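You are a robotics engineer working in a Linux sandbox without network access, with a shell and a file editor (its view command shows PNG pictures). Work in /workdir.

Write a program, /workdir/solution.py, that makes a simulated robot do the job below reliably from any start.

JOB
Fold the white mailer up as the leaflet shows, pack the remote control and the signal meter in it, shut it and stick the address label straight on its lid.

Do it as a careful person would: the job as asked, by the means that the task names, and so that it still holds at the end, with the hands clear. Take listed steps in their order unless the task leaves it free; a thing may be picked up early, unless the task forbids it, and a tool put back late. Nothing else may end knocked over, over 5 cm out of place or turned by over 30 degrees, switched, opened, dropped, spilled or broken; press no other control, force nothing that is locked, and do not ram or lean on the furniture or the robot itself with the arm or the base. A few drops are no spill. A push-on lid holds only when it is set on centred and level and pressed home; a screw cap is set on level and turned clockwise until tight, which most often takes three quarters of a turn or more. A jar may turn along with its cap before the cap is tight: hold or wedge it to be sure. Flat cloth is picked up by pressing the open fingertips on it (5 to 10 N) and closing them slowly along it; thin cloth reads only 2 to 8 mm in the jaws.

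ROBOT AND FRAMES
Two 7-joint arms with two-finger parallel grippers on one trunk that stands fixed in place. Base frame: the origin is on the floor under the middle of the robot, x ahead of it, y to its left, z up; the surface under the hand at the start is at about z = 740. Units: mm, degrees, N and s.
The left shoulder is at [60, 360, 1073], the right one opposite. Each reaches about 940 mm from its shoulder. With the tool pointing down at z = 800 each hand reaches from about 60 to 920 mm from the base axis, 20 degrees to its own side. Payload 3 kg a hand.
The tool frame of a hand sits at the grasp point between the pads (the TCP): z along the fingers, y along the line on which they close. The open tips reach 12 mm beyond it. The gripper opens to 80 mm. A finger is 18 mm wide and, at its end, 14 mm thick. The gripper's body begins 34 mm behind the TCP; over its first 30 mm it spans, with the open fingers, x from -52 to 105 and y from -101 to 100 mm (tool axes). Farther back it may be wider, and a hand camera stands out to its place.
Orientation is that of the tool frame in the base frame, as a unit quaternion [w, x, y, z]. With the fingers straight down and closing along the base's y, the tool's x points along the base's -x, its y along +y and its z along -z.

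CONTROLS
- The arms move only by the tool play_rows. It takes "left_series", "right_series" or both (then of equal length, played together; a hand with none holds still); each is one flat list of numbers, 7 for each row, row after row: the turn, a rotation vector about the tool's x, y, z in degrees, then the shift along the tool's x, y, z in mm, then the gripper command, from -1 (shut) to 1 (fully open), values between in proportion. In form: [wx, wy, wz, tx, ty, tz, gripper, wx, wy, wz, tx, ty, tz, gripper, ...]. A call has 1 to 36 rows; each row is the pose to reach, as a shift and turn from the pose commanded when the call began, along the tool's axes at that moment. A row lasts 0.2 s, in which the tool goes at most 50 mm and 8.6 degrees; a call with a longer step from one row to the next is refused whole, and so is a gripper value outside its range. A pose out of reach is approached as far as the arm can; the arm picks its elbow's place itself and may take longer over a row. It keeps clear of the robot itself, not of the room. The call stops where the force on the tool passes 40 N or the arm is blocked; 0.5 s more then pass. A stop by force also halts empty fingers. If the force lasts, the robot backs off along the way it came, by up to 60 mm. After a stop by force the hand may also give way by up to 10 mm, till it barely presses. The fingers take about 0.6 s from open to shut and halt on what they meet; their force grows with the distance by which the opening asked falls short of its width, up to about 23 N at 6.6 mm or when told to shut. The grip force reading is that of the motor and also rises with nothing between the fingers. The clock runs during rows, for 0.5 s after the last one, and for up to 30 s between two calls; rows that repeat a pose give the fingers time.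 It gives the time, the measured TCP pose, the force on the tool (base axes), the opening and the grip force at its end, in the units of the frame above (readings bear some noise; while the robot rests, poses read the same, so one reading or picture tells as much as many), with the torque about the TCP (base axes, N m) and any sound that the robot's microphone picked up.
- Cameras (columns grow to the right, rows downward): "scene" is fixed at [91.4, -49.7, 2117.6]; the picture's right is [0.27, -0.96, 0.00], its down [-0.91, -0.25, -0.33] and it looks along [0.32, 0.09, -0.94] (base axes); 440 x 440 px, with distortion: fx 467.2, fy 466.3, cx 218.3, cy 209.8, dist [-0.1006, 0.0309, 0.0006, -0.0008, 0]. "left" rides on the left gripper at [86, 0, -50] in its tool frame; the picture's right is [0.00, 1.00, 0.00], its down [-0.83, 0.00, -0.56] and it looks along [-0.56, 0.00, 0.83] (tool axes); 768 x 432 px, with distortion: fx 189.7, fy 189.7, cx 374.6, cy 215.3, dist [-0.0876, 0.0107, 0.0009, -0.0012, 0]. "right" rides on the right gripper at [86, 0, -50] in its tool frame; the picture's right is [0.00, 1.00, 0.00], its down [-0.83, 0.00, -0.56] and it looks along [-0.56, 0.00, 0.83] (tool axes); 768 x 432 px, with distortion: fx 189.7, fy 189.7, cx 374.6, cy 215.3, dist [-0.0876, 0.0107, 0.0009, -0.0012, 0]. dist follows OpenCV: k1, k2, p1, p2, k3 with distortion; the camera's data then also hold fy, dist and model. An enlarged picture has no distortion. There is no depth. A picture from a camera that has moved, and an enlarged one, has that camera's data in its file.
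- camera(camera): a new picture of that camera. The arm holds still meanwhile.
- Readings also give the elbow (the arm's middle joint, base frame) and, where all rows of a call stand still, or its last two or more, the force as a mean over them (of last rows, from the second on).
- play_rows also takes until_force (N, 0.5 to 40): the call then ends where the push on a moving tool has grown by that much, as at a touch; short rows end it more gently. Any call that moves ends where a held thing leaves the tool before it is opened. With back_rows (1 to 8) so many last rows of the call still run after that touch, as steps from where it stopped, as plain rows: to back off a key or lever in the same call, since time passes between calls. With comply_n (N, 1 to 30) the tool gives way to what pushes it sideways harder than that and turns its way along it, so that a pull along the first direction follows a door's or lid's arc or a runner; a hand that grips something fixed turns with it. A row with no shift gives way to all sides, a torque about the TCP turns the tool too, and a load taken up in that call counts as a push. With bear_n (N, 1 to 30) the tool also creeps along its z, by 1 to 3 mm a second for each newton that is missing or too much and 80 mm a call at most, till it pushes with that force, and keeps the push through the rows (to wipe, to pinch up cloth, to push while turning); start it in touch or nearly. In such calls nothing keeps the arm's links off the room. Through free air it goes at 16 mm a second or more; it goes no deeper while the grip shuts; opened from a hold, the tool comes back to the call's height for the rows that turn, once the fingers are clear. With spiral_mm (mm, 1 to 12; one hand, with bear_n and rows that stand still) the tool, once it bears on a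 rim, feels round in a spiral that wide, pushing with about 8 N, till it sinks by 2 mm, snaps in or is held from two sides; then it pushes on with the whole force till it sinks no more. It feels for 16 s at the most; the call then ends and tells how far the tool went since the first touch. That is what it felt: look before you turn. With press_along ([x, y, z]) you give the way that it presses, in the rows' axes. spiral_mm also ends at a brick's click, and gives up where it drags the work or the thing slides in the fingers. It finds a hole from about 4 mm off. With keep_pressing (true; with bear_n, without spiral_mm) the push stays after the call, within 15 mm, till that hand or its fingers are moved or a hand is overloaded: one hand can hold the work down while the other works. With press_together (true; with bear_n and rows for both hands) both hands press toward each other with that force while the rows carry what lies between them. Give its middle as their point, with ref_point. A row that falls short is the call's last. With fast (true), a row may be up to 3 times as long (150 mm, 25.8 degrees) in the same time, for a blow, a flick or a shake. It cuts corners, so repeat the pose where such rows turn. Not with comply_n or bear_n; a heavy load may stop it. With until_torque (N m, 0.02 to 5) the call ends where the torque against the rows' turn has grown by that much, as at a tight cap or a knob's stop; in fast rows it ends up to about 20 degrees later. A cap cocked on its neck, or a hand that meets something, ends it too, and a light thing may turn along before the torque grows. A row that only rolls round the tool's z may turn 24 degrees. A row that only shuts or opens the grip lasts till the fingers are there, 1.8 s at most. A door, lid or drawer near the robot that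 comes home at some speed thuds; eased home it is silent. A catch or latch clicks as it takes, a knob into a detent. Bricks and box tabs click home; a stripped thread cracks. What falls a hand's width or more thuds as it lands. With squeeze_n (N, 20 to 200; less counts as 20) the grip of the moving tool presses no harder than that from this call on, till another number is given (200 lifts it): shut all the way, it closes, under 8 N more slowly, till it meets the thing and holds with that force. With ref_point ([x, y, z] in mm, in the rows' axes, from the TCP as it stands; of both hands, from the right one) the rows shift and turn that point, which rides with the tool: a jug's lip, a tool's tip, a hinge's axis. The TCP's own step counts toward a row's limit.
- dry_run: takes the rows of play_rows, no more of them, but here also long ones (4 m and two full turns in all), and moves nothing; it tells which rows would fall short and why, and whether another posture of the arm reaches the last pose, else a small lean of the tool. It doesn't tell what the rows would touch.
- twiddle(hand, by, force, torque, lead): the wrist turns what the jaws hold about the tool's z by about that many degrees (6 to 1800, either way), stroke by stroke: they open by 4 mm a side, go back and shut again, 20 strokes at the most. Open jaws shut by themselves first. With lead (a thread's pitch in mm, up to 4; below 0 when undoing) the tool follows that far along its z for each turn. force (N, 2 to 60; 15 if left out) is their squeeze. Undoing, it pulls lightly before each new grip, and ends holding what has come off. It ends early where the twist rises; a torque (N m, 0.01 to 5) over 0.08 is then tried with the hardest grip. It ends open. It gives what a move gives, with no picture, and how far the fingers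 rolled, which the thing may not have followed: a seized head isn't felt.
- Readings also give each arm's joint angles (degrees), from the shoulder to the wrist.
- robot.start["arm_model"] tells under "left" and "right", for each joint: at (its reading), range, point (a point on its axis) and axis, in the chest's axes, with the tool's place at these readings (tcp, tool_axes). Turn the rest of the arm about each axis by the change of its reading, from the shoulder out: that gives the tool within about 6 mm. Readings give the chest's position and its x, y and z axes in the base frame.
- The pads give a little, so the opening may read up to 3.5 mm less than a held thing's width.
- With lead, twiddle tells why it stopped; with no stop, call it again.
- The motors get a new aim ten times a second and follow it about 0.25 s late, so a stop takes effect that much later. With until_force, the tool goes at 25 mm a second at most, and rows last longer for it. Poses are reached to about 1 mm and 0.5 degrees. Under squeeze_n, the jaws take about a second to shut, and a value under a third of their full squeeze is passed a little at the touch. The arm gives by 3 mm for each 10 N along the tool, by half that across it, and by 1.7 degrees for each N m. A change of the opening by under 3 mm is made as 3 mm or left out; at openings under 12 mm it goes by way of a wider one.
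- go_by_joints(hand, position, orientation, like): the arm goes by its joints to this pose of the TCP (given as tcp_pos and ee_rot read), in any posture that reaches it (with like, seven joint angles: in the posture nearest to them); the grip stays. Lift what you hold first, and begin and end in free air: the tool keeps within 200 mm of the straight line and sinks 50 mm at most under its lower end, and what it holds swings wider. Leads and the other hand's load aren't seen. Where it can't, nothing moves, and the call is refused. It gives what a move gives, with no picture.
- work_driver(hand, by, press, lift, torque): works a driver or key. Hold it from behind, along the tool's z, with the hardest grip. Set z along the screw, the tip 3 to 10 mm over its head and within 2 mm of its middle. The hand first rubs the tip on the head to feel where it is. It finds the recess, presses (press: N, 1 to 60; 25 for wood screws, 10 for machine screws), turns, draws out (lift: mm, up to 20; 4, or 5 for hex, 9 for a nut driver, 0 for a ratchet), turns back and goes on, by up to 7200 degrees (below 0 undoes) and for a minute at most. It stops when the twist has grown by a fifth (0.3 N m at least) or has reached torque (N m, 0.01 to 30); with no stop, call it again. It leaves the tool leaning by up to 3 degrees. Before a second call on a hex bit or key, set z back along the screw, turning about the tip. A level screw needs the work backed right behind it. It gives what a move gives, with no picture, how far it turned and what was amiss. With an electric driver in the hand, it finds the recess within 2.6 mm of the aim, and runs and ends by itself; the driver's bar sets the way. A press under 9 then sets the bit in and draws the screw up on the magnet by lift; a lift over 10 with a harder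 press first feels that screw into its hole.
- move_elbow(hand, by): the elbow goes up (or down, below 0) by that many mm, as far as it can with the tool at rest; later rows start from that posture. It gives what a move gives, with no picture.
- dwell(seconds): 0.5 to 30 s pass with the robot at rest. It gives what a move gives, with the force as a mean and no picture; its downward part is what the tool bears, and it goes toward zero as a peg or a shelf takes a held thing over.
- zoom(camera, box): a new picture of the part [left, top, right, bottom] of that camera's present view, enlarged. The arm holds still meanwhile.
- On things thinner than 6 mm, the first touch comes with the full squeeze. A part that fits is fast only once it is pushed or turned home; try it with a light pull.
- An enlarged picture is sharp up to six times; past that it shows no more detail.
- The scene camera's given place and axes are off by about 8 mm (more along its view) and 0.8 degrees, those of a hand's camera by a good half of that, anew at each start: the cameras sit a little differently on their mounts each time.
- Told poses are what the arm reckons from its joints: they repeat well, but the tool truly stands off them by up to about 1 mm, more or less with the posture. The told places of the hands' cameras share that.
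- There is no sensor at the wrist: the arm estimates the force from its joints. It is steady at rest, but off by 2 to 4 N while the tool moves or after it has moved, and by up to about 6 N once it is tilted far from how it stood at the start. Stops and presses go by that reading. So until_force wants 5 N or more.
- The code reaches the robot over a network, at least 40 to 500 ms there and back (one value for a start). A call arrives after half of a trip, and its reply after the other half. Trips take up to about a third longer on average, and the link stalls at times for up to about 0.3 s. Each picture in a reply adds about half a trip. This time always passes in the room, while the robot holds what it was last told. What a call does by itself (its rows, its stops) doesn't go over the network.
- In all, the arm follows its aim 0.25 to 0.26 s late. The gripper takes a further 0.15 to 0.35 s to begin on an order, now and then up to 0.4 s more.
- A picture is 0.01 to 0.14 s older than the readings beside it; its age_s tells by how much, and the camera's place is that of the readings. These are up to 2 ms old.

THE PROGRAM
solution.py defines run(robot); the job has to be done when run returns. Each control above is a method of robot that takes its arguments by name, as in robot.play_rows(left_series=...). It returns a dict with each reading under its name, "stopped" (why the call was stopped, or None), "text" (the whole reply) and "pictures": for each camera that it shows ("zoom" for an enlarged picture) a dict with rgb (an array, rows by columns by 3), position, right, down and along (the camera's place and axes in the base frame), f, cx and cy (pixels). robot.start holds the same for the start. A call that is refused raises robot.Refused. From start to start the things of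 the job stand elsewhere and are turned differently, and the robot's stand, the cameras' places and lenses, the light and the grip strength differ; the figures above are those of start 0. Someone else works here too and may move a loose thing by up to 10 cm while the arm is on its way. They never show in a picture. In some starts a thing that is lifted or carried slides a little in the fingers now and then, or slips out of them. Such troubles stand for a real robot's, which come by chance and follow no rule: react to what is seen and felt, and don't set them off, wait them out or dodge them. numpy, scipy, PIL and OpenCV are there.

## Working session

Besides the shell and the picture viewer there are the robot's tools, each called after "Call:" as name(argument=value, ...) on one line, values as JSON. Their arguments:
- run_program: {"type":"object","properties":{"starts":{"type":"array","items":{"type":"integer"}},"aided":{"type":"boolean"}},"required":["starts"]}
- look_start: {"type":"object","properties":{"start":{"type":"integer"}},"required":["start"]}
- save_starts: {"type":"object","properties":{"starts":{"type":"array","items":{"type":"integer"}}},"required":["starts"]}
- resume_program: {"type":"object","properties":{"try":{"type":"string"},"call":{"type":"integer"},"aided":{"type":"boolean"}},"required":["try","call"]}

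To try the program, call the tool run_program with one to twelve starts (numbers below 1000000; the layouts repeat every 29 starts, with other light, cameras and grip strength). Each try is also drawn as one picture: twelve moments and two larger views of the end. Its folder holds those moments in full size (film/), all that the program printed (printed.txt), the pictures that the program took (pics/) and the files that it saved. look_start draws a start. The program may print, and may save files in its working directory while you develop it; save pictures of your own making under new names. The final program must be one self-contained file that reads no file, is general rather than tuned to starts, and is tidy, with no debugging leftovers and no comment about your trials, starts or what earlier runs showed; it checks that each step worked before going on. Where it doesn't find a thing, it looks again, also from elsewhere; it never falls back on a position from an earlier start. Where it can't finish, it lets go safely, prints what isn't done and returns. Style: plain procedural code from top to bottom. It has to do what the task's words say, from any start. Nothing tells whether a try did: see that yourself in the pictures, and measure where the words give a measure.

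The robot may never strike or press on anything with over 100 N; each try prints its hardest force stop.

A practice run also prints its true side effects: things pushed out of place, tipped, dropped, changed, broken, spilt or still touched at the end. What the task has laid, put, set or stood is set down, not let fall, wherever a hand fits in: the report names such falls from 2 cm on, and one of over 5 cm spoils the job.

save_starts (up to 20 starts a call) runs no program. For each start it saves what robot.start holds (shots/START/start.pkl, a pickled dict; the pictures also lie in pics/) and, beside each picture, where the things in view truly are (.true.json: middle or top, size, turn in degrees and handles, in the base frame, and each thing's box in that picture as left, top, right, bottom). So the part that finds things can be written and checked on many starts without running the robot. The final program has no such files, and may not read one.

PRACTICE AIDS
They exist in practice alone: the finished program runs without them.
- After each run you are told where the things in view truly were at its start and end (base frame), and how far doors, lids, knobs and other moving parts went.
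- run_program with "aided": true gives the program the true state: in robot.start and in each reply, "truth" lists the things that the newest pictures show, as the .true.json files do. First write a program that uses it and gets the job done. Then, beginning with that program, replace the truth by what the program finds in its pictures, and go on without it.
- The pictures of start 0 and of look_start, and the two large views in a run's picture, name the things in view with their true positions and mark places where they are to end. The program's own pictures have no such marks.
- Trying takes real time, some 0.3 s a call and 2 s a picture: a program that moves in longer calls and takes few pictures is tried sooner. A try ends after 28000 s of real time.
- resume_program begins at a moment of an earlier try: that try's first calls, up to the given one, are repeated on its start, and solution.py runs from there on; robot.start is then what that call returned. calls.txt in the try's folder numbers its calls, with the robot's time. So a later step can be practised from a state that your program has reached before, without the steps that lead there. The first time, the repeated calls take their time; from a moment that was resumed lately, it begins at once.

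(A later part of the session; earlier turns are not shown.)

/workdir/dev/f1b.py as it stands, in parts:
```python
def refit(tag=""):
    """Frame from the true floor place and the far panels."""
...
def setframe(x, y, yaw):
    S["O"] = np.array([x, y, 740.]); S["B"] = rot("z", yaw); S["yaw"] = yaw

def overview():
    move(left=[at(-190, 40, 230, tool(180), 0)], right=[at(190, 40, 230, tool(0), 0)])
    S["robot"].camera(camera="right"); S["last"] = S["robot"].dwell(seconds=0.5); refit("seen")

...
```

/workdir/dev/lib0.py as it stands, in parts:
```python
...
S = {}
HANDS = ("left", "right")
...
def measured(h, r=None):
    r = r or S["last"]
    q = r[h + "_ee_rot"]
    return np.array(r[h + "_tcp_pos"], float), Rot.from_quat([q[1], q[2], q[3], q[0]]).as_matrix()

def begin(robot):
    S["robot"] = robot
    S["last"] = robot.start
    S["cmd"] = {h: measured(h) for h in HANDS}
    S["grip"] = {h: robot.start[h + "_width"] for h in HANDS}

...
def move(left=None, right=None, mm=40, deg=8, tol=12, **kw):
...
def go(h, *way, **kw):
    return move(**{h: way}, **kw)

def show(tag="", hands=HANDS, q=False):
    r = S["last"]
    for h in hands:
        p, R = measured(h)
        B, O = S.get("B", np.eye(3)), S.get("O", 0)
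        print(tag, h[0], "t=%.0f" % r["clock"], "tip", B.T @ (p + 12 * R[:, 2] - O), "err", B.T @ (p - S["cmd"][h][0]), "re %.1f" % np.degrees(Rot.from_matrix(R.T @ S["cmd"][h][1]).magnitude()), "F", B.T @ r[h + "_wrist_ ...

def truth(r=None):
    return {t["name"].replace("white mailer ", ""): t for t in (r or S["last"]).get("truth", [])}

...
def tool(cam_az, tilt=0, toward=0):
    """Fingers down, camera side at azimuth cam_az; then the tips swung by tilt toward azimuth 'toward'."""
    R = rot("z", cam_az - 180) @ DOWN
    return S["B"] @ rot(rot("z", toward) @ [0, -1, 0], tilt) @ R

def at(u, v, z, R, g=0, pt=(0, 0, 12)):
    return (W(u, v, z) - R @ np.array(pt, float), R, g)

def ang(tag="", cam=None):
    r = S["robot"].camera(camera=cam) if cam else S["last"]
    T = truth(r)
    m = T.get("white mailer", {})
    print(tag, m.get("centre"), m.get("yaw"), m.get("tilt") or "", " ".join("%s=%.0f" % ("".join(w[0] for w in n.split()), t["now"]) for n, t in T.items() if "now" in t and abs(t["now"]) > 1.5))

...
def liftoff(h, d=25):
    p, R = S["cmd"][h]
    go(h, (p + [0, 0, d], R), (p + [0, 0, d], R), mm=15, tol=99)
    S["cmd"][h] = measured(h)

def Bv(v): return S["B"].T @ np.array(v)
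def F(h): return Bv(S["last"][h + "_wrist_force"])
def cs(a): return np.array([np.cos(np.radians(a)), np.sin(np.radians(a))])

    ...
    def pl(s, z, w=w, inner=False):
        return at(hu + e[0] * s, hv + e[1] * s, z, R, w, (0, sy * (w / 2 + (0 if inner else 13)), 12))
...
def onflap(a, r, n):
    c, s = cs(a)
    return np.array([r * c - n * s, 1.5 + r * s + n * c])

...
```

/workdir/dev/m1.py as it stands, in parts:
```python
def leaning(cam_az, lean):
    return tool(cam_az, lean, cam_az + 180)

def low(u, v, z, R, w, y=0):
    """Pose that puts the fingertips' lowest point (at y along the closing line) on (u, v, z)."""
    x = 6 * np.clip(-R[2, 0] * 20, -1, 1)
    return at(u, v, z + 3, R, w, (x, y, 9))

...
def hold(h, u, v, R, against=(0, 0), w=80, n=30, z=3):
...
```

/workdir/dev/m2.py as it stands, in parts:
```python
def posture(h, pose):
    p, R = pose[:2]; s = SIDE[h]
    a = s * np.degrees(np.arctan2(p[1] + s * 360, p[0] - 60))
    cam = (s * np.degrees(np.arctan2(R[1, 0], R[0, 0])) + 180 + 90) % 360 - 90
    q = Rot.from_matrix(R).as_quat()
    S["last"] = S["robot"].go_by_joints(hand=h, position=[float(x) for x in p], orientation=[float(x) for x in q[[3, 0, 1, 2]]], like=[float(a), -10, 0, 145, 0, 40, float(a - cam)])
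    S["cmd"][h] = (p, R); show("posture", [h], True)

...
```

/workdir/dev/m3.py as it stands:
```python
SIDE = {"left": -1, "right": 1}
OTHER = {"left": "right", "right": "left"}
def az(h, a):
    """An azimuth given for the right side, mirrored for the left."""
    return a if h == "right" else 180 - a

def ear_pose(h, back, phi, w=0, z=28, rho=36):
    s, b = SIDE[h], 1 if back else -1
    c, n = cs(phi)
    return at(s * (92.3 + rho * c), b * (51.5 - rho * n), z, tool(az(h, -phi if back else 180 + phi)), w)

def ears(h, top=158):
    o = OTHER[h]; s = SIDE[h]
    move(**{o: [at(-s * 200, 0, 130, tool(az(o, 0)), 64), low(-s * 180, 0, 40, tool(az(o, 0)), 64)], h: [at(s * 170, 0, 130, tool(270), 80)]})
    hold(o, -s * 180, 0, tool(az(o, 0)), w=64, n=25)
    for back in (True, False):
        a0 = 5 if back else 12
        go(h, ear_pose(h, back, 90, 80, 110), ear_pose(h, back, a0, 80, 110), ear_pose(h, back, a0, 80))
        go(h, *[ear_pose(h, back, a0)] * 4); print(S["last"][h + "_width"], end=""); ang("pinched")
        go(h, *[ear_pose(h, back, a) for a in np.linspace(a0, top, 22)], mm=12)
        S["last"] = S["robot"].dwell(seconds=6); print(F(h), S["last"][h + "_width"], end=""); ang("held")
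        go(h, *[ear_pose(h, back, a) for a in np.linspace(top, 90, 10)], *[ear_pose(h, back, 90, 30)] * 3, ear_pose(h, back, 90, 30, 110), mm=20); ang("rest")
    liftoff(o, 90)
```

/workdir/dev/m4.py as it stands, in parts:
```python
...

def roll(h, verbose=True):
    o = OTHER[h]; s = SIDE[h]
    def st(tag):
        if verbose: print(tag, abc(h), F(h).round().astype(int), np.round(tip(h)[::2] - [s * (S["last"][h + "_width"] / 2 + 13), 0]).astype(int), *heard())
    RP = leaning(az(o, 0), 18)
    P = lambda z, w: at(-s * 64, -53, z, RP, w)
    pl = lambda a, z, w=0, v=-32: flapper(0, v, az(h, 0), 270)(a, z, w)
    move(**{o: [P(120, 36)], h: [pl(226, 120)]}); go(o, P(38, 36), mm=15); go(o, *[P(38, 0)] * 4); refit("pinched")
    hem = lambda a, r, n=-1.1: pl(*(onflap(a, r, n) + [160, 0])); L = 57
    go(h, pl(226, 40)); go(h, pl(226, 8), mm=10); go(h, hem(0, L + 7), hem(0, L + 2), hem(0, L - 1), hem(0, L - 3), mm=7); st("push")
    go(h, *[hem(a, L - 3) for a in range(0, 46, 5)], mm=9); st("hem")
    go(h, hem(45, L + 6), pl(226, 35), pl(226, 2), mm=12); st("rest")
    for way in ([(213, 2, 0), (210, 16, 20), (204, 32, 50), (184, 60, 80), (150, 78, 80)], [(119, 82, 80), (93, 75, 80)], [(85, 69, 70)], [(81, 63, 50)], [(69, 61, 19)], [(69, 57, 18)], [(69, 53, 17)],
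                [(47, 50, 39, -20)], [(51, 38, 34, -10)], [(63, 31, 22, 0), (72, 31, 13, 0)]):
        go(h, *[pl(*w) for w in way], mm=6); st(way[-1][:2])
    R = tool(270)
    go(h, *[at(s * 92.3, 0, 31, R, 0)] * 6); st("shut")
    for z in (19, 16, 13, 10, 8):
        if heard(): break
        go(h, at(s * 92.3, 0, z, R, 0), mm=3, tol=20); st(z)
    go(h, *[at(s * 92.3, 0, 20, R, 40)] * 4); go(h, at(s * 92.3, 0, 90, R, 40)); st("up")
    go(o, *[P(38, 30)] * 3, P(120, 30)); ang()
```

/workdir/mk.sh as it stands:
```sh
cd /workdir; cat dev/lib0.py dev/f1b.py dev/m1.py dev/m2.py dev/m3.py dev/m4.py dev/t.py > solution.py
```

```bash
cd /workdir; python3 - <<'E'
s=open('dev/m3.py').read()
s=s[:s.index('def ear_pose')]
s+='''def ear_pose(h, back, phi, w=0, z=31, rho=36):
    s, b = SIDE[h], 1 if back else -1
    c, n = cs(phi)
    R = leaning(az(h, -phi), 12) if back else tool(az(h, 180 + phi))
    return at(s * (92.3 + rho * c), b * (51.5 - rho * n), z + 12, R, w, (0, 0, 0))

def ear_push(h, back, phi, z=26, rho=35):
    s, b = SIDE[h], 1 if back else -1
    c, n = cs(phi); off = 1.5 + 9 * abs(c) + 6.5 * abs(n)
    return at(s * (92.3 + rho * c + off * n + 46.5), b * (51.5 - rho * n + off * c), z, tool(270), 80)

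def ears(h, top=175):
    o = OTHER[h]; s = SIDE[h]
    move(**{o: [at(-s * 200, 0, 130, tool(az(o, 0)), 64), low(-s * 180, 0, 40, tool(az(o, 0)), 64)], h: [at(s * 170, 0, 130, tool(270), 80)]})
    hold(o, -s * 180, 0, tool(az(o, 0)), w=64, n=28)
    for back in (True, False):
        a0 = 5 if back else 12
        go(h, ear_pose(h, back, 90, 80, 110), ear_pose(h, back, a0, 80, 110), ear_pose(h, back, a0, 80))
        go(h, *[ear_pose(h, back, a0)] * 4)
        go(h, *[ear_pose(h, back, a) for a in np.linspace(a0, 125, 18)], *[ear_pose(h, back, a) for a in np.linspace(125, 65, 9)], mm=12)
        go(h, *[ear_pose(h, back, 65, 30)] * 3, ear_pose(h, back, 65, 30, 80), mm=20); ang("rest")
        go(h, ear_push(h, back, 40, 80), ear_push(h, back, 40), mm=15)
        go(h, *[ear_push(h, back, a) for a in np.linspace(40, top, 18)], mm=12)
        S["last"] = S["robot"].dwell(seconds=4); ang("held")
        go(h, *[ear_push(h, back, a) for a in (150, 130, 110, 90, 75)], ear_push(h, back, 75, 110), mm=15); ang("rest")
    liftoff(o, 90)
'''
open('dev/m3.py','w').write(s)
s=open('dev/lib0.py').read()
s=s.replace('''print(tag, m.get("centre"), m.get("yaw"),''','''print(tag, *[round(x) for x in m.get("centre", [])[:2] + [m.get("yaw", 0)]],''')
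open('dev/lib0.py','w').write(s)
E
cat > dev/t.py <<'E'

def run(robot):
    begin(robot); setframe(430, -20, -90); S["robot"].camera(camera="scene")
    ears("right"); refit(); ears("left"); overview()
E
sh mk.sh
```

```text
(no output)
```

Call:
resume_program(try="044_start1", call=67, aided=true)

```text
start 1: the program ran to its end; ended at 298 s after 48 calls; force stops 0; side effects: none; picture: runs/053_start1/film.png
truly, at the start (base frame, mm): white mailer middle [376.0, -50.0, 741.0], turned -88.0 degrees; remote control middle [443.0, 286.0, 748.0], turned -112.0 degrees; white mailer inside top [380.0, -50.0, 743.0], turned -88.0 degrees; signal meter middle [667.0, 296.0, 748.0], turned -174.0 degrees; address label middle [560.0, -399.0, 815.0], turned -82.0 degrees; label feeder middle [601.0, -393.0, 777.0], turned -82.0 degrees; white mailer right lid wing middle [540.0, -151.0, 741.0], turned to 0.0 degrees (shut 90.0, open 0.0); white mailer right back ear middle [459.0, -162.0, 741.0], turned to 0.0 degrees (shut 90.0, open 0.0); leaflet middle [790.0, -65.0, 873.0], turned -85.0 degrees; white mailer right inner wall middle [381.0, -240.0, 741.0], turned to -0.0 degrees (shut 90.0, open 0.0); white mailer right wall top middle [380.0, -208.0, 741.0], turned to -0.0 degrees (shut 90.0, open 0.0); white mailer left lid wing middle [534.0, 61.0, 741.0], turned to 0.0 degrees (shut 90.0, open 0.0); white mailer right outer wall middle [380.0, -175.0, 741.0], turned to -0.0 degrees (shut 90.0, open 0.0); white mailer tuck flap middle [612.0, -43.0, 741.0], turned to -0.0 degrees (shut 90.0, open 0.0); white mailer lid middle [537.0, -45.0, 741.0], turned to -0.0 degrees (shut 90.0, open 0.0); white mailer left back ear middle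 [453.0, 67.0, 741.0], turned to 0.0 degrees (shut 90.0, open 0.0)
truly, at the end (base frame, mm): white mailer middle [429.0, -20.0, 741.0], turned -91.0 degrees; remote control middle [443.0, 286.0, 748.0], turned -112.0 degrees; white mailer inside top [433.0, -20.0, 743.0], turned -91.0 degrees; signal meter middle [667.0, 296.0, 748.0], turned -174.0 degrees; address label middle [560.0, -399.0, 815.0], turned -82.0 degrees; white mailer right lid wing middle [549.0, -106.0, 816.0], turned to 89.1 degrees (shut 90.0, open 0.0); white mailer left lid wing middle [551.0, 64.0, 815.0], turned to 87.9 degrees (shut 90.0, open 0.0); white mailer right back ear middle [467.0, -111.0, 775.0], turned to 96.0 degrees (shut 90.0, open 0.0); white mailer left back ear middle [468.0, 70.0, 775.0], turned to 95.3 degrees (shut 90.0, open 0.0); white mailer right front ear middle [392.0, -110.0, 774.0], turned to 96.5 degrees (shut 90.0, open 0.0); white mailer right inner wall middle [427.0, -211.0, 742.0], turned to 0.3 degrees (shut 90.0, open 0.0); white mailer left inner wall middle [430.0, 170.0, 742.0], turned to 0.3 degrees (shut 90.0, open 0.0); white mailer left front ear middle [394.0, 70.0, 774.0], turned to 97.5 degrees (shut 90.0, open 0.0); white mailer right wall top middle [427.0, -179.0, 742.0], turned to -0.3 degrees (shut 90.0, open 0.0); white mailer left wall top middle [430.0, 138.0, 742.0], turned to -0.2 degrees (shut 90.0, open 0.0); white mailer right outer wall middle [427.0, -146.0, 742.0], turned to 0.0 degrees (shut 90.0, open 0.0)
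truly, parts that move: white mailer right lid wing turns from 90 (shut) to 0 (open) degrees: 0 at the start, 0 to 89.2 on the way, 89.1 at the end; white mailer right back ear turns from 90 (shut) to 0 (open) degrees: 0 at the start, -26.7 to 166 on the way, 96 at the end; white mailer right inner wall turns from 90 (shut) to 0 (open) degrees: -0 at the start, -0 to 0.4 on the way, 0.3 at the end; white mailer right wall top turns from 90 (shut) to 0 (open) degrees: -0 at the start, -0.4 to -0 on the way, -0.3 at the end; white mailer left lid wing turns from 90 (shut) to 0 (open) degrees: 0 at the start, 0 to 87.9 on the way, 87.9 at the end; white mailer right outer wall turns from 90 (shut) to 0 (open) degrees: -0 at the start, -0 to 0.5 on the way, 0 at the end; white mailer tuck flap turns from 90 (shut) to 0 (open) degrees: -0 at the start, -0 to 65 on the way, 65 at the end; white mailer lid turns from 90 (shut) to 0 (open) degrees: -0 at the start, -75.7 to -0 on the way, -75.7 at the end
hold [-3.5 -4.1 26.8] [-1.  -2.5 28.5] [-180.3   -0.2    3. ]
rest 430 -20 -90  rbe=61 rlw=89 lfe=-17 lbe=-27 rfe=-17
held 431 -20 -90  rbe=166 lfe=-17 rlw=89 lbe=-27 rfe=-17
rest 431 -20 -90  lfe=-17 lbe=-27 rbe=96 rlw=89 rfe=-17
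rest 430 -20 -91  rfe=62 rbe=96 lfe=-17 lbe=-27 fw=88
held 430 -20 -91  rfe=167 rbe=96 lfe=-17 lbe=-27 fw=78
rest 430 -20 -91  lfe=-17 lbe=-27 rfe=97 rbe=96 rlw=89
 429 -20 -91  rfe=96 lfe=-17 lbe=-27 rbe=96 llw=88
hold [ 4.5 -6.9 30.4] [-0.3 -0.9 27.7] [179.6   1.1   3.2]
rest 430 -20 -91  lbe=61 llw=88 rbe=96 rfe=96 lfe=-17
held 430 -20 -91  lbe=165 llw=88 rfe=96 rbe=96 lfe=-17
rest 430 -20 -91  rfe=96 rbe=96 lbe=95 llw=88 lfe=-17
rest 429 -20 -91  lfe=61 lbe=95 rfe=96 rbe=96 fw=89
held 429 -20 -91  lfe=168 lbe=95 rfe=96 rbe=96 fw=78
rest 429 -20 -91  rfe=96 rbe=96 lfe=98 lbe=95 rlw=89
seen 429 -20 -91  rlw=89 llw=88 rbe=96 lbe=95 rfe=96 lfe=98
```

```bash
cd /workdir; tail -1 runs/053_start1/calls.txt; python3 - <<'E'
s=open('dev/m4.py').read()
a=s.index('    for way in ('); b=s.index('        go(h, *[pl(*w) for w in way]')
s=s[:a]+'''    for way in ([(213, 2, 0), (210, 16, 20), (204, 32, 50), (184, 60, 80)], [(154, 82, 80)], [(132, 89, 80), (104, 89, 80)], [(83, 81, 80)], [(78, 71, 70)], [(75, 63, 50)], [(63, 61, 23)], [(63, 55, 22)], [(64, 49, 21)],
                [(52, 42, 33, -20)], [(63, 31, 22, 0), (72, 31, 13, 0)]):
'''+s[b:]
s=s.replace('def roll(h, verbose=True):','def roll(h, verbose=True, y=None):').replace('refit("pinched")','refit("pinched")\n    if y is not None: setframe(430, y, -90); move(**{o: [P(38, 0)], h: [pl(226, 120)]}, mm=10); refit("dragged")')
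s=s.replace('''    hem = lambda''','''    hem = lambda''')
open('dev/m4.py','w').write(s)
E
cat > dev/t.py <<'E'

def run(robot):
    begin(robot); setframe(429, -20, -91); S["robot"].camera(camera="scene")
    roll("right", y=-50)
E
sh mk.sh
```

```text
115 298.4 s dwell
```

Call:
resume_program(try="053_start1", call=115, aided=true)

```text
start 1: the program ran to its end; ended at 330 s after 19 calls; force stops 0; side effects: mailer front is still touched; mailer right roll is still touched; mailer right inner is still touched; picture: runs/054_start1/film.png
truly, at the start (base frame, mm): white mailer middle [376.0, -50.0, 741.0], turned -88.0 degrees; remote control middle [443.0, 286.0, 748.0], turned -112.0 degrees; white mailer inside top [380.0, -50.0, 743.0], turned -88.0 degrees; signal meter middle [667.0, 296.0, 748.0], turned -174.0 degrees; address label middle [560.0, -399.0, 815.0], turned -82.0 degrees; label feeder middle [601.0, -393.0, 777.0], turned -82.0 degrees; white mailer right lid wing middle [540.0, -151.0, 741.0], turned to 0.0 degrees (shut 90.0, open 0.0); white mailer right back ear middle [459.0, -162.0, 741.0], turned to 0.0 degrees (shut 90.0, open 0.0); leaflet middle [790.0, -65.0, 873.0], turned -85.0 degrees; white mailer right inner wall middle [381.0, -240.0, 741.0], turned to -0.0 degrees (shut 90.0, open 0.0); white mailer right wall top middle [380.0, -208.0, 741.0], turned to -0.0 degrees (shut 90.0, open 0.0); white mailer left lid wing middle [534.0, 61.0, 741.0], turned to 0.0 degrees (shut 90.0, open 0.0); white mailer right outer wall middle [380.0, -175.0, 741.0], turned to -0.0 degrees (shut 90.0, open 0.0); white mailer tuck flap middle [612.0, -43.0, 741.0], turned to -0.0 degrees (shut 90.0, open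 0.0); white mailer lid middle [537.0, -45.0, 741.0], turned to -0.0 degrees (shut 90.0, open 0.0); white mailer left back ear middle [453.0, 67.0, 741.0], turned to 0.0 degrees (shut 90.0, open 0.0)
truly, at the end (base frame, mm): white mailer middle [428.0, -49.0, 742.0], turned -91.0 degrees; remote control middle [443.0, 286.0, 748.0], turned -112.0 degrees; signal meter middle [667.0, 296.0, 748.0], turned -174.0 degrees; address label middle [560.0, -399.0, 815.0], turned -82.0 degrees; white mailer right inner wall middle [427.0, -128.0, 801.0], turned to 30.5 degrees (shut 90.0, open 0.0); white mailer left front ear middle [400.0, 41.0, 770.0], turned to 97.4 degrees (shut 90.0, open 0.0); white mailer right wall top middle [427.0, -160.0, 800.0], turned to 77.3 degrees (shut 90.0, open 0.0); white mailer right front ear middle [398.0, -139.0, 770.0], turned to 96.5 degrees (shut 90.0, open 0.0); white mailer right outer wall middle [427.0, -154.0, 770.0], turned to 72.5 degrees (shut 90.0, open 0.0); white mailer front wall middle [376.0, -49.0, 771.0], turned to 89.9 degrees (shut 90.0, open 0.0); white mailer left outer wall middle [429.0, 76.0, 742.0], turned to 0.2 degrees (shut 90.0, open 0.0); white mailer left back ear middle [465.0, 41.0, 774.0], turned to 95.2 degrees (shut 90.0, open 0.0); white mailer left wall top middle [430.0, 109.0, 742.0], turned to -0.2 degrees (shut 90.0, open 0.0); white mailer back wall middle [486.0, -50.0, 771.0], turned to 76.6 degrees (shut 90.0, open 0.0); white mailer left inner wall middle [430.0, 141.0, 743.0], turned to 0.3 degrees (shut 90.0, open 0.0); white mailer right lid wing middle [543.0, -135.0, 820.0], turned to 89.0 degrees (shut 90.0, open 0.0)
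truly, parts that move: white mailer right lid wing turns from 90 (shut) to 0 (open) degrees: 0 at the start, 0 to 89.2 on the way, 89 at the end; white mailer right back ear turns from 90 (shut) to 0 (open) degrees: 0 at the start, -26.7 to 166 on the way, 129.4 at the end; white mailer right inner wall turns from 90 (shut) to 0 (open) degrees: -0 at the start, -0 to 96.1 on the way, 30.5 at the end; white mailer right wall top turns from 90 (shut) to 0 (open) degrees: -0 at the start, -0.4 to 77.3 on the way, 77.3 at the end; white mailer left lid wing turns from 90 (shut) to 0 (open) degrees: 0 at the start, 0 to 87.9 on the way, 87.9 at the end; white mailer right outer wall turns from 90 (shut) to 0 (open) degrees: -0 at the start, -0.6 to 74.5 on the way, 72.5 at the end; white mailer tuck flap turns from 90 (shut) to 0 (open) degrees: -0 at the start, -0 to 65 on the way, 65 at the end; white mailer lid turns from 90 (shut) to 0 (open) degrees: -0 at the start, -75.7 to -0 on the way, -75.7 at the end
pinched 427 -20 -91  lfe=97 fw=90 lbe=95 bw=73 rfe=96
dragged 428 -51 -91  lfe=97 fw=90 lbe=95 bw=73 rfe=96
push [0, 0, 0] [ 5 -2  0] [216   1]
hem [0, 16, 25] [ 7 -1  2] [201  40]
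rest [-1, 1, 7] [ 0 -1  1] [226   2]
(184, 60) [12, 15, 39] [ 0  0 -1] [184  60]
(154, 82) [28, 18, 44] [ 1  0 -1] [155  82]
(104, 89) [51, 19, 64] [1 0 0] [104  89]
(83, 81) [62, 19, 75] [2 0 1] [83 81]
(78, 71) [62, 18, 89] [ 1 -1  2] [78 71]
(75, 63) [65, 18, 96] [ 1 -1  6] [75 64]
(63, 61) [74, 19, 93] [ 5 -3 16] [63 66]
(63, 55) [71, 62, 49] [ 4 -3 23] [62 64]
OFF l t=330 tip [-64.9 -52.3  36.8] err [-1.  -0.4 -1.2] re 0.4 F [-2.4  2.4 -0.9] w 2.8 [ 164  -38 -134  141  -72   10    1]
OFF r t=330 tip [ 84.9 -31.2  62.8] err [-2.6  0.8 13.8] re 0.4 F [ 2.1 -9.9 36.4] w 22.0 [ 39  10  -4 155   3  15  32]
```

View /workdir/runs/054_start1/film.png

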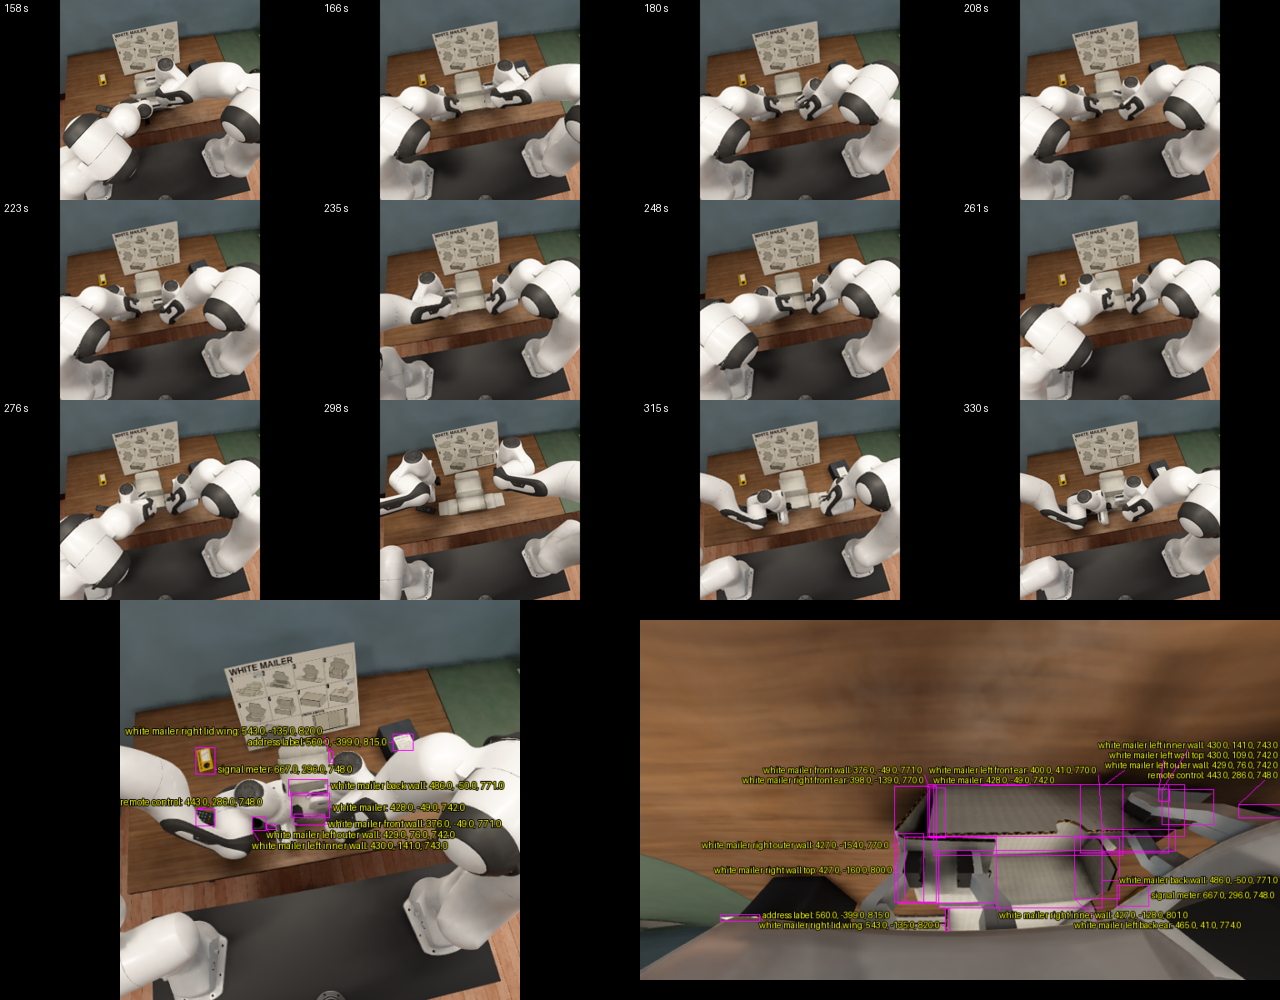

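```bash
cd /workdir; python3 - <<'E'
s=open('dev/m3.py').read()
a=s.index('        go(h, *[ear_pose(h, back, a) for a in np.linspace(a0, 125'); b=s.index('    liftoff(o, 90)')
s=s[:a]+'''        go(h, *[ear_pose(h, back, a) for a in np.linspace(a0, top, 22)], mm=12)
        S["last"] = S["robot"].dwell(seconds=8); print(F(h), S["last"][h + "_width"], end=""); ang("held")
        go(h, *[ear_pose(h, back, a) for a in np.linspace(top, 90, 10)], *[ear_pose(h, back, 90, 30)] * 3, ear_pose(h, back, 90, 30, 110), mm=20); ang("rest")
'''+s[b:]
s=s.replace('def ears(h, top=175)','def ears(h, top=160)').replace('rho=36','rho=38')
s=s.replace('''    move(**{o: [at(-s * 200, 0, 130, tool(az(o, 0)), 64), low(-s * 180, 0, 40, tool(az(o, 0)), 64)], h: [at(s * 170, 0, 130, tool(270), 80)]})
''','''    move(**{o: [at(-s * 200, 0, 150, tool(az(o, 0)), 64)], h: [at(s * 170, 0, 150, tool(270), 80)]})
    for k in HANDS: posture(k, S["cmd"][k])
    go(o, low(-s * 180, 0, 40, tool(az(o, 0)), 64))
''')
open('dev/m3.py','w').write(s)
s=open('dev/m2.py').read()
s=s.replace('; show("posture", [h], True)','')
open('dev/m2.py','w').write(s)
E
cat > dev/m4.py <<'E'

def abc(h):
    T = truth(); return [round(T.get(h + n, {}).get("now", -99)) for n in (" outer wall", " wall top", " inner wall", " back ear")]

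def heard(): return [v for k, v in S["last"].items() if "sound" in k or "hear" in k]

def roll(h, verbose=True, y=None):
    o = OTHER[h]; s = SIDE[h]
    def st(tag):
        if verbose: print(tag, abc(h), F(h).round().astype(int), Bv(measured(h)[0] - S["cmd"][h][0]).round().astype(int), *heard())
    RP = leaning(az(o, 0), 18)
    P = lambda z, w: at(-s * 64, -53, z, RP, w)
    def pl(a, z, w=0, v=-30, tilt=0, corner=1):
        return at(s * a, v, z, tool(270, tilt, az(h, 180)), w, (0, -s * corner * (w / 2 + 13) * np.sign((S["B"].T @ tool(270))[0, 1]), 12))
    move(**{o: [P(150, 36)], h: [pl(226, 150)]})
    for k in HANDS: posture(k, S["cmd"][k])
    go(o, P(38, 36), mm=15); go(o, *[P(38, 0)] * 4); refit("pinched")
    if y is not None: setframe(430, y, -90); move(**{o: [P(38, 0)], h: [pl(226, 120)]}, mm=10); refit("dragged")
    hem = lambda a, r, n=-1.1: pl(*(onflap(a, r, n) + [160, 0])); L = 57
    go(h, pl(226, 40)); go(h, pl(226, 8), mm=10); go(h, hem(0, L + 7), hem(0, L + 2), hem(0, L - 1), hem(0, L - 3), mm=7); st("push")
    go(h, *[hem(a, L - 3) for a in range(0, 51, 5)], mm=9); st("hem")
    go(h, hem(50, L + 6), pl(226, 35), pl(226, 2), mm=12); st("rest")
    go(h, pl(214, 2), pl(210, 16), pl(204, 32, 12), pl(184, 61, 12), pl(160, 81, 12), mm=6); st("up")
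    arc = lambda t: np.array([95.8, 1.5]) + 100.3 * cs(t + 22.5)
    go(h, *[pl(*arc(t), 12) for t in range(35, 93, 3)], mm=8); st("stand")
    lead = arc(92)
    go(h, *[pl(*lead, 12, tilt=t) for t in range(0, 36, 5)]); st("rolled")
    top = lambda g: np.array([95.4, 60.5]) + 14.8 * cs(g - 22)
    for g0, g1 in ((142, 155), (155, 175), (175, 195), (195, 215)):
        go(h, *[pl(*(top(g) - np.clip((g - 142) / 15, 0, 1) * np.array([1.5 * cs(g)[1], 2.5])), 12, tilt=max(0, 195 - g), corner=-1) for g in np.linspace(g0, g1, 5)], mm=4, deg=5); st(g1)
    go(h, pl(44, 70, 12), mm=4); go(h, *[pl(44, 70, 70)] * 3); st("over")
    for way in ([(45, 54, 62, -20)], [(51, 40, 40, -10)], [(63, 31, 23, 0), (72, 31, 13, 0)]):
        go(h, *[pl(*w) for w in way], mm=6); st(way[-1][:2])
    R = tool(270)
    go(h, *[at(s * 92.3, 0, 31, R, 0)] * 6); st("shut")
    for z in (19, 16, 13, 10, 8):
        if heard(): break
        go(h, at(s * 92.3, 0, z, R, 0), mm=3, tol=20); st(z)
    go(h, *[at(s * 92.3, 0, 20, R, 40)] * 4); go(h, at(s * 92.3, 0, 90, R, 40)); st("up")
    go(o, *[P(38, 30)] * 3, P(120, 30)); ang()
E
cat > dev/t.py <<'E'

def run(robot):
    begin(robot); setframe(430, -20, -90); S["robot"].camera(camera="scene")
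    ears("right"); refit(); ears("left"); overview(); roll("right", y=-50)
E
sh mk.sh
```

```text
(no output)
```

Call:
resume_program(try="044_start1", call=67, aided=true)

```text
start 1: the program ran to its end; ended at 340 s after 68 calls; force stops 1, the hardest at 46 N; side effects: mailer front is still touched; mailer right side is still touched; mailer right inner is still touched; picture: runs/055_start1/film.png
truly, at the start (base frame, mm): white mailer middle [376.0, -50.0, 741.0], turned -88.0 degrees; remote control middle [443.0, 286.0, 748.0], turned -112.0 degrees; white mailer inside top [380.0, -50.0, 743.0], turned -88.0 degrees; signal meter middle [667.0, 296.0, 748.0], turned -174.0 degrees; address label middle [560.0, -399.0, 815.0], turned -82.0 degrees; label feeder middle [601.0, -393.0, 777.0], turned -82.0 degrees; white mailer right lid wing middle [540.0, -151.0, 741.0], turned to 0.0 degrees (shut 90.0, open 0.0); white mailer right back ear middle [459.0, -162.0, 741.0], turned to 0.0 degrees (shut 90.0, open 0.0); leaflet middle [790.0, -65.0, 873.0], turned -85.0 degrees; white mailer right inner wall middle [381.0, -240.0, 741.0], turned to -0.0 degrees (shut 90.0, open 0.0); white mailer right wall top middle [380.0, -208.0, 741.0], turned to -0.0 degrees (shut 90.0, open 0.0); white mailer left lid wing middle [534.0, 61.0, 741.0], turned to 0.0 degrees (shut 90.0, open 0.0); white mailer right outer wall middle [380.0, -175.0, 741.0], turned to -0.0 degrees (shut 90.0, open 0.0); white mailer tuck flap middle [612.0, -43.0, 741.0], turned to -0.0 degrees (shut 90.0, open 0.0); white mailer lid middle [537.0, -45.0, 741.0], turned to -0.0 degrees (shut 90.0, open 0.0); white mailer left back ear middle [453.0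, 67.0, 741.0], turned to 0.0 degrees (shut 90.0, open 0.0)
truly, at the end (base frame, mm): white mailer middle [431.0, -50.0, 742.0], turned -90.0 degrees; remote control middle [443.0, 286.0, 748.0], turned -112.0 degrees; signal meter middle [667.0, 296.0, 748.0], turned -174.0 degrees; address label middle [560.0, -399.0, 815.0], turned -82.0 degrees; white mailer right inner wall middle [431.0, -139.0, 774.0], turned to 106.8 degrees (shut 90.0, open 0.0); white mailer right outer wall middle [431.0, -146.0, 771.0], turned to 90.0 degrees (shut 90.0, open 0.0); white mailer right wall top middle [431.0, -142.0, 802.0], turned to 73.4 degrees (shut 90.0, open 0.0); white mailer right front ear middle [402.0, -142.0, 770.0], turned to 89.5 degrees (shut 90.0, open 0.0); white mailer left front ear middle [401.0, 44.0, 770.0], turned to 85.2 degrees (shut 90.0, open 0.0); white mailer front wall middle [379.0, -50.0, 771.0], turned to 88.9 degrees (shut 90.0, open 0.0); white mailer left back ear middle [464.0, 44.0, 773.0], turned to 86.9 degrees (shut 90.0, open 0.0); white mailer left outer wall middle [430.0, 76.0, 742.0], turned to 0.6 degrees (shut 90.0, open 0.0); white mailer back wall middle [487.0, -50.0, 771.0], turned to 81.7 degrees (shut 90.0, open 0.0); white mailer left wall top middle [430.0, 109.0, 742.0], turned to 0.0 degrees (shut 90.0, open 0.0); white mailer left inner wall middle [430.0, 141.0, 743.0], turned to 0.2 degrees (shut 90.0, open 0.0); white mailer lid middle [541.0, -49.0, 804.0], turned to -77.5 degrees (shut 90.0, open 0.0)
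truly, parts that move: white mailer right lid wing turns from 90 (shut) to 0 (open) degrees: 0 at the start, 0 to 89.2 on the way, 87.5 at the end; white mailer right back ear turns from 90 (shut) to 0 (open) degrees: 0 at the start, -26.7 to 145.9 on the way, 89.5 at the end; white mailer right inner wall turns from 90 (shut) to 0 (open) degrees: -0 at the start, -0 to 111.2 on the way, 106.8 at the end; white mailer right wall top turns from 90 (shut) to 0 (open) degrees: -0 at the start, -0.4 to 82.1 on the way, 73.4 at the end; white mailer left lid wing turns from 90 (shut) to 0 (open) degrees: 0 at the start, 0 to 87.9 on the way, 87.9 at the end; white mailer right outer wall turns from 90 (shut) to 0 (open) degrees: -0 at the start, -0.1 to 90.4 on the way, 90 at the end; white mailer tuck flap turns from 90 (shut) to 0 (open) degrees: -0 at the start, -0 to 65 on the way, 65 at the end; white mailer lid turns from 90 (shut) to 0 (open) degrees: -0 at the start, -77.5 to -0 on the way, -77.5 at the end
hold [-1.5 -6.3 28.1] [-0.4 -1.2 26.7] [-179.6   -0.3    2.9]
[ 9.8 -9.3 11. ] 6.2held 431 -20 -90  rbe=146 bw=81 rlw=88 lfe=-17 lbe=-27 l=-77 fw=80
rest 431 -20 -90  lfe=-17 rbe=87 lbe=-27 rlw=88 rfe=-17 bw=83
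[6.  6.2 7.6] 7.0held 430 -20 -91  rfe=144 fw=80 rbe=87 lfe=-17 lbe=-27 bw=83
rest 430 -20 -91  lfe=-17 rfe=85 lbe=-27 rbe=87 rlw=88 fw=87
 430 -20 -91  rfe=85 rbe=87 lfe=-17 lbe=-27 rlw=88 fw=87
hold [ 3.6 -7.3 28.9] [ 2.1 -1.8 26.9] [180.5  -0.1   3.2]
[-10.1  -7.9  14.1] 6.2held 430 -20 -91  lbe=146 bw=81 llw=88 rfe=85 rbe=87 l=-77 fw=87
rest 430 -20 -91  lbe=87 rfe=85 rbe=87 llw=88 lfe=-17 bw=83
[-10.9   5.7  10. ] 6.8held 430 -20 -91  lfe=144 fw=80 lbe=87 rbe=87 rfe=85 bw=83
rest 430 -20 -91  rfe=85 lfe=85 rbe=87 lbe=87 llw=88 fw=88
seen 429 -20 -91  rlw=88 llw=88 rbe=87 lbe=87 rfe=85 lfe=85
pinched 428 -20 -91  lfe=85 fw=90 lbe=87 bw=82 llw=88 rfe=85 l=-77
dragged 428 -51 -91  lfe=85 fw=90 lbe=87 bw=81 rfe=85 llw=88
push [0, 0, 0, 87] [6 0 1] [2 0 0]
hem [0, 14, 33, 87] [7 0 5] [2 0 2]
rest [0, 0, 11, 87] [-1 -1  1] [0 0 0]
up [29, 16, 39, 86] [ 1 -2 -1] [0 0 0]
stand [90, 18, 40, 90] [ 2 -1  1] [0 0 0]
rolled [90, 18, 38, 90] [ 2 -3  7] [0 0 2]
155 [90, 23, 37, 90] [ 2 -1  9] [1 1 3]
175 [89, 54, 33, 89] [0 2 5] [0 0 2]
195 [88, 74, 31, 89] [4 1 8] [1 1 3]
215 [87, 82, 39, 89] [ 5 -1 16] [0 1 5]
over [83, 64, 29, 88] [-1 -1  1] [0 0 1]
(45, 54) [80, 65, 48, 89] [-1 -3  4] [-1  0  1]
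(51, 40) [85, 52, 82, 88] [-4 -3  2] [-1  0  0]
(72, 31) [90, 73, 100, 89] [-3 -4  4] [-1 -1  2]
shut [90, 69, 111, 90] [-1 -6  7] [-1 -1  2]
19 [90, 69, 111, 90] [  1 -12  37] [-1  0 14]
STOPPED: stopped in row 1 (right hand): the force on the tool passed its limit 
 l t=340 tip [-64.3 -50.7  37.5] err [-0.1  0.9 -0.5] re 0.8 F [1.4 3.5 0.9] w 2.9 
 r t=340 tip [91.5  0.6 32.1] err [0. 0. 0.] re 0.0 F [-1.8 -2.6  2.9] w 9.4
```

```bash
cd /workdir; tail -5 runs/055_start1/calls.txt; python3 - <<'E'
s=open('dev/m4.py').read()
a=s.index('    R = tool(270)\n    go(h, *[at(s * 92.3, 0, 31')
s=s[:a]+'''    click(h)

def click(h):
    o = OTHER[h]; s = SIDE[h]
    def st(tag): print(tag, abc(h), F(h).round().astype(int), Bv(measured(h)[0] - S["cmd"][h][0]).round().astype(int), S["last"][h + "_width"], *heard())
    RP = leaning(az(o, 0), 18)
    P = lambda z, w: at(-s * 64, -53, z, RP, w)
    R = tool(270)
    go(h, at(s * 91.5, 0, 19, R, 13), mm=4); st(19)
    for z in (16, 13, 11, 9):
        go(h, at(s * 91.5, 0, z, R, 13), mm=3, tol=20); st(z)
        if abc(h)[1] > 79 or F(h)[2] > 25: break
    go(h, *[at(s * 92.3, 0, z, R, 0)] * 6, tol=20); st("shut")
    if not heard(): S["last"] = S["robot"].dwell(seconds=3); st("dwell")
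    go(h, *[at(s * 92.3, 0, 20, R, 40)] * 4); go(h, at(s * 92.3, 0, 90, R, 40)); st("up")
    go(o, *[P(38, 30)] * 3, P(120, 30)); ang()
'''
open('dev/m4.py','w').write(s)
E
cat > dev/t.py <<'E'

def run(robot):
    begin(robot); setframe(429, -50.5, -90.5); S["grip"]["left"] = 0; S["grip"]["right"] = 13
    click("right"); overview(); roll("left")
E
sh mk.sh
```

```text
131 334.1 s play_rows
132 335.4 s play_rows
133 337.4 s play_rows
134 338.8 s play_rows
135 339.6 s play_rows
```

Call:
resume_program(try="055_start1", call=132, aided=true)

```text
start 1: the program ran to its end; ended at 401 s after 36 calls; force stops 0; side effects: mailer front is still touched; mailer left side is still touched; mailer left inner is still touched; picture: runs/056_start1/film.png
truly, at the start (base frame, mm): white mailer middle [376.0, -50.0, 741.0], turned -88.0 degrees; remote control middle [443.0, 286.0, 748.0], turned -112.0 degrees; white mailer inside top [380.0, -50.0, 743.0], turned -88.0 degrees; signal meter middle [667.0, 296.0, 748.0], turned -174.0 degrees; address label middle [560.0, -399.0, 815.0], turned -82.0 degrees; label feeder middle [601.0, -393.0, 777.0], turned -82.0 degrees; white mailer right lid wing middle [540.0, -151.0, 741.0], turned to 0.0 degrees (shut 90.0, open 0.0); white mailer right back ear middle [459.0, -162.0, 741.0], turned to 0.0 degrees (shut 90.0, open 0.0); leaflet middle [790.0, -65.0, 873.0], turned -85.0 degrees; white mailer right inner wall middle [381.0, -240.0, 741.0], turned to -0.0 degrees (shut 90.0, open 0.0); white mailer right wall top middle [380.0, -208.0, 741.0], turned to -0.0 degrees (shut 90.0, open 0.0); white mailer left lid wing middle [534.0, 61.0, 741.0], turned to 0.0 degrees (shut 90.0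, open 0.0); white mailer right outer wall middle [380.0, -175.0, 741.0], turned to -0.0 degrees (shut 90.0, open 0.0); white mailer tuck flap middle [612.0, -43.0, 741.0], turned to -0.0 degrees (shut 90.0, open 0.0); white mailer lid middle [537.0, -45.0, 741.0], turned to -0.0 degrees (shut 90.0, open 0.0); white mailer left back ear middle [453.0, 67.0, 741.0], turned to 0.0 degrees (shut 90.0, open 0.0)
truly, at the end (base frame, mm): white mailer middle [430.0, -52.0, 742.0], turned -92.0 degrees; remote control middle [538.0, 295.0, 748.0], turned -111.0 degrees; signal meter middle [667.0, 296.0, 748.0], turned -174.0 degrees; address label middle [560.0, -399.0, 815.0], turned -82.0 degrees; white mailer left inner wall middle [433.0, 31.0, 773.0], turned to 79.8 degrees (shut 90.0, open 0.0); white mailer left outer wall middle [433.0, 44.0, 771.0], turned to 88.9 degrees (shut 90.0, open 0.0); white mailer left wall top middle [433.0, 41.0, 801.0], turned to 85.7 degrees (shut 90.0, open 0.0); white mailer left front ear middle [403.0, 42.0, 770.0], turned to 89.4 degrees (shut 90.0, open 0.0); white mailer left back ear middle [465.0, 40.0, 772.0], turned to 89.3 degrees (shut 90.0, open 0.0); white mailer right front ear middle [397.0, -143.0, 770.0], turned to 89.5 degrees (shut 90.0, open 0.0); white mailer right inner wall middle [426.0, -141.0, 774.0], turned to 104.8 degrees (shut 90.0, open 0.0); white mailer right wall top middle [426.0, -144.0, 802.0], turned to 74.3 degrees (shut 90.0, open 0.0); white mailer right outer wall middle [426.0, -148.0, 771.0], turned to 89.7 degrees (shut 90.0, open 0.0); white mailer front wall middle [378.0, -50.0, 771.0], turned to 89.0 degrees (shut 90.0, open 0.0); white mailer back wall middle [484.0, -54.0, 771.0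], turned to 83.3 degrees (shut 90.0, open 0.0); white mailer left lid wing middle [539.0, 30.0, 826.0], turned to 87.8 degrees (shut 90.0, open 0.0)
truly, parts that move: white mailer right lid wing turns from 90 (shut) to 0 (open) degrees: 0 at the start, 0 to 89.2 on the way, 87.5 at the end; white mailer right back ear turns from 90 (shut) to 0 (open) degrees: 0 at the start, -26.7 to 145.9 on the way, 89.4 at the end; white mailer right inner wall turns from 90 (shut) to 0 (open) degrees: -0 at the start, -0 to 107.8 on the way, 104.8 at the end; white mailer right wall top turns from 90 (shut) to 0 (open) degrees: -0 at the start, -0.4 to 82.1 on the way, 74.3 at the end; white mailer left lid wing turns from 90 (shut) to 0 (open) degrees: 0 at the start, 0 to 87.9 on the way, 87.8 at the end; white mailer right outer wall turns from 90 (shut) to 0 (open) degrees: -0 at the start, -0.1 to 90.4 on the way, 89.7 at the end; white mailer tuck flap turns from 90 (shut) to 0 (open) degrees: -0 at the start, -0 to 65 on the way, 65 at the end; white mailer lid turns from 90 (shut) to 0 (open) degrees: -0 at the start, -77.6 to -0 on the way, -77.6 at the end
STOPPED: stopped in row 4 (right hand): the held thing left the tool; the comma
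19 [90, 70, 108, 90] [ 0 -1  2] [0 0 0] 13.0
16 [90, 70, 108, 90] [0 0 6] [0 0 2] 12.8
13 [90, 70, 107, 90] [ 1 -2 13] [-1  0  5] 12.8
11 [90, 70, 107, 90] [ 0 -3 19] [-1  1  7] 12.8
9 [90, 70, 107, 90] [ 1 -5 24] [-1  1  9] 12.8
shut [90, 73, 107, 90] [ 4 -5 25] [-1  1  9] 9.2
dwell [90, 75, 105, 90] [ 2 -5 26] [0 1 9] 9.2
up [90, 74, 105, 89] [-1 -2 -1] [ 1  0 -1] 40.2
 428 -51 -91  rwt=74 riw=105 row=90 rbe=89 rfe=90 lfe=85 rlw=88 fw=90 bw=82 lbe=87 l=-78
seen 428 -51 -91  rlw=88 llw=88 rwt=74 rbe=89 lbe=87 row=90 riw=105 rfe=90 lfe=85
pinched 426 -51 -91  rfe=90 riw=105 rwt=74 row=90 fw=90 rbe=90 bw=82 lfe=85 rlw=88 l=-78
push [1, -99, 0, 87] [-5  1  1] [-2  0  0]
hem [0, -99, 26, 87] [-6  2  4] [-2  0  1]
rest [0, -99, 8, 87] [ 0 -1  1] [0 0 0]
up [31, -99, 25, 87] [-2 -1  1] [0 0 1]
stand [90, -99, 25, 90] [-3  1  3] [-1  0  0]
rolled [90, -99, 23, 90] [-1  0  3] [0 0 1]
155 [90, -99, 18, 90] [-2  1  7] [-1  0  2]
175 [90, -99, 17, 90] [-2  0  5] [0 0 2]
195 [90, -99, 17, 90] [-1 -2  8] [0 0 3]
215 [90, -99, 22, 90] [ 0  0 11] [1 1 6]
over [87, -99, 17, 89] [0 1 1] [-1  0  0]
(45, 54) [84, -99, 23, 88] [1 0 4] [0 0 1]
(51, 40) [86, -99, 56, 89] [ 1 -1  3] [ 0 -1  1]
(72, 31) [89, -99, 79, 89] [ 2 -2  8] [2 0 4]
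OFF l t=401 tip [-88.2   0.9  31.6] err [ 2.7  0.9 12.6] re 2.8 F [-4.7 -9.4 31.8] w 16.6 [ 39  24   2 139   4  16  36]
OFF r t=401 tip [ 63.7 -50.   37.7] err [-0.5  0.6 -0.3] re 0.7 F [-1.5  3.6 -0.3] w 2.9 [  70   18  -26  150   89   20 -130]
```

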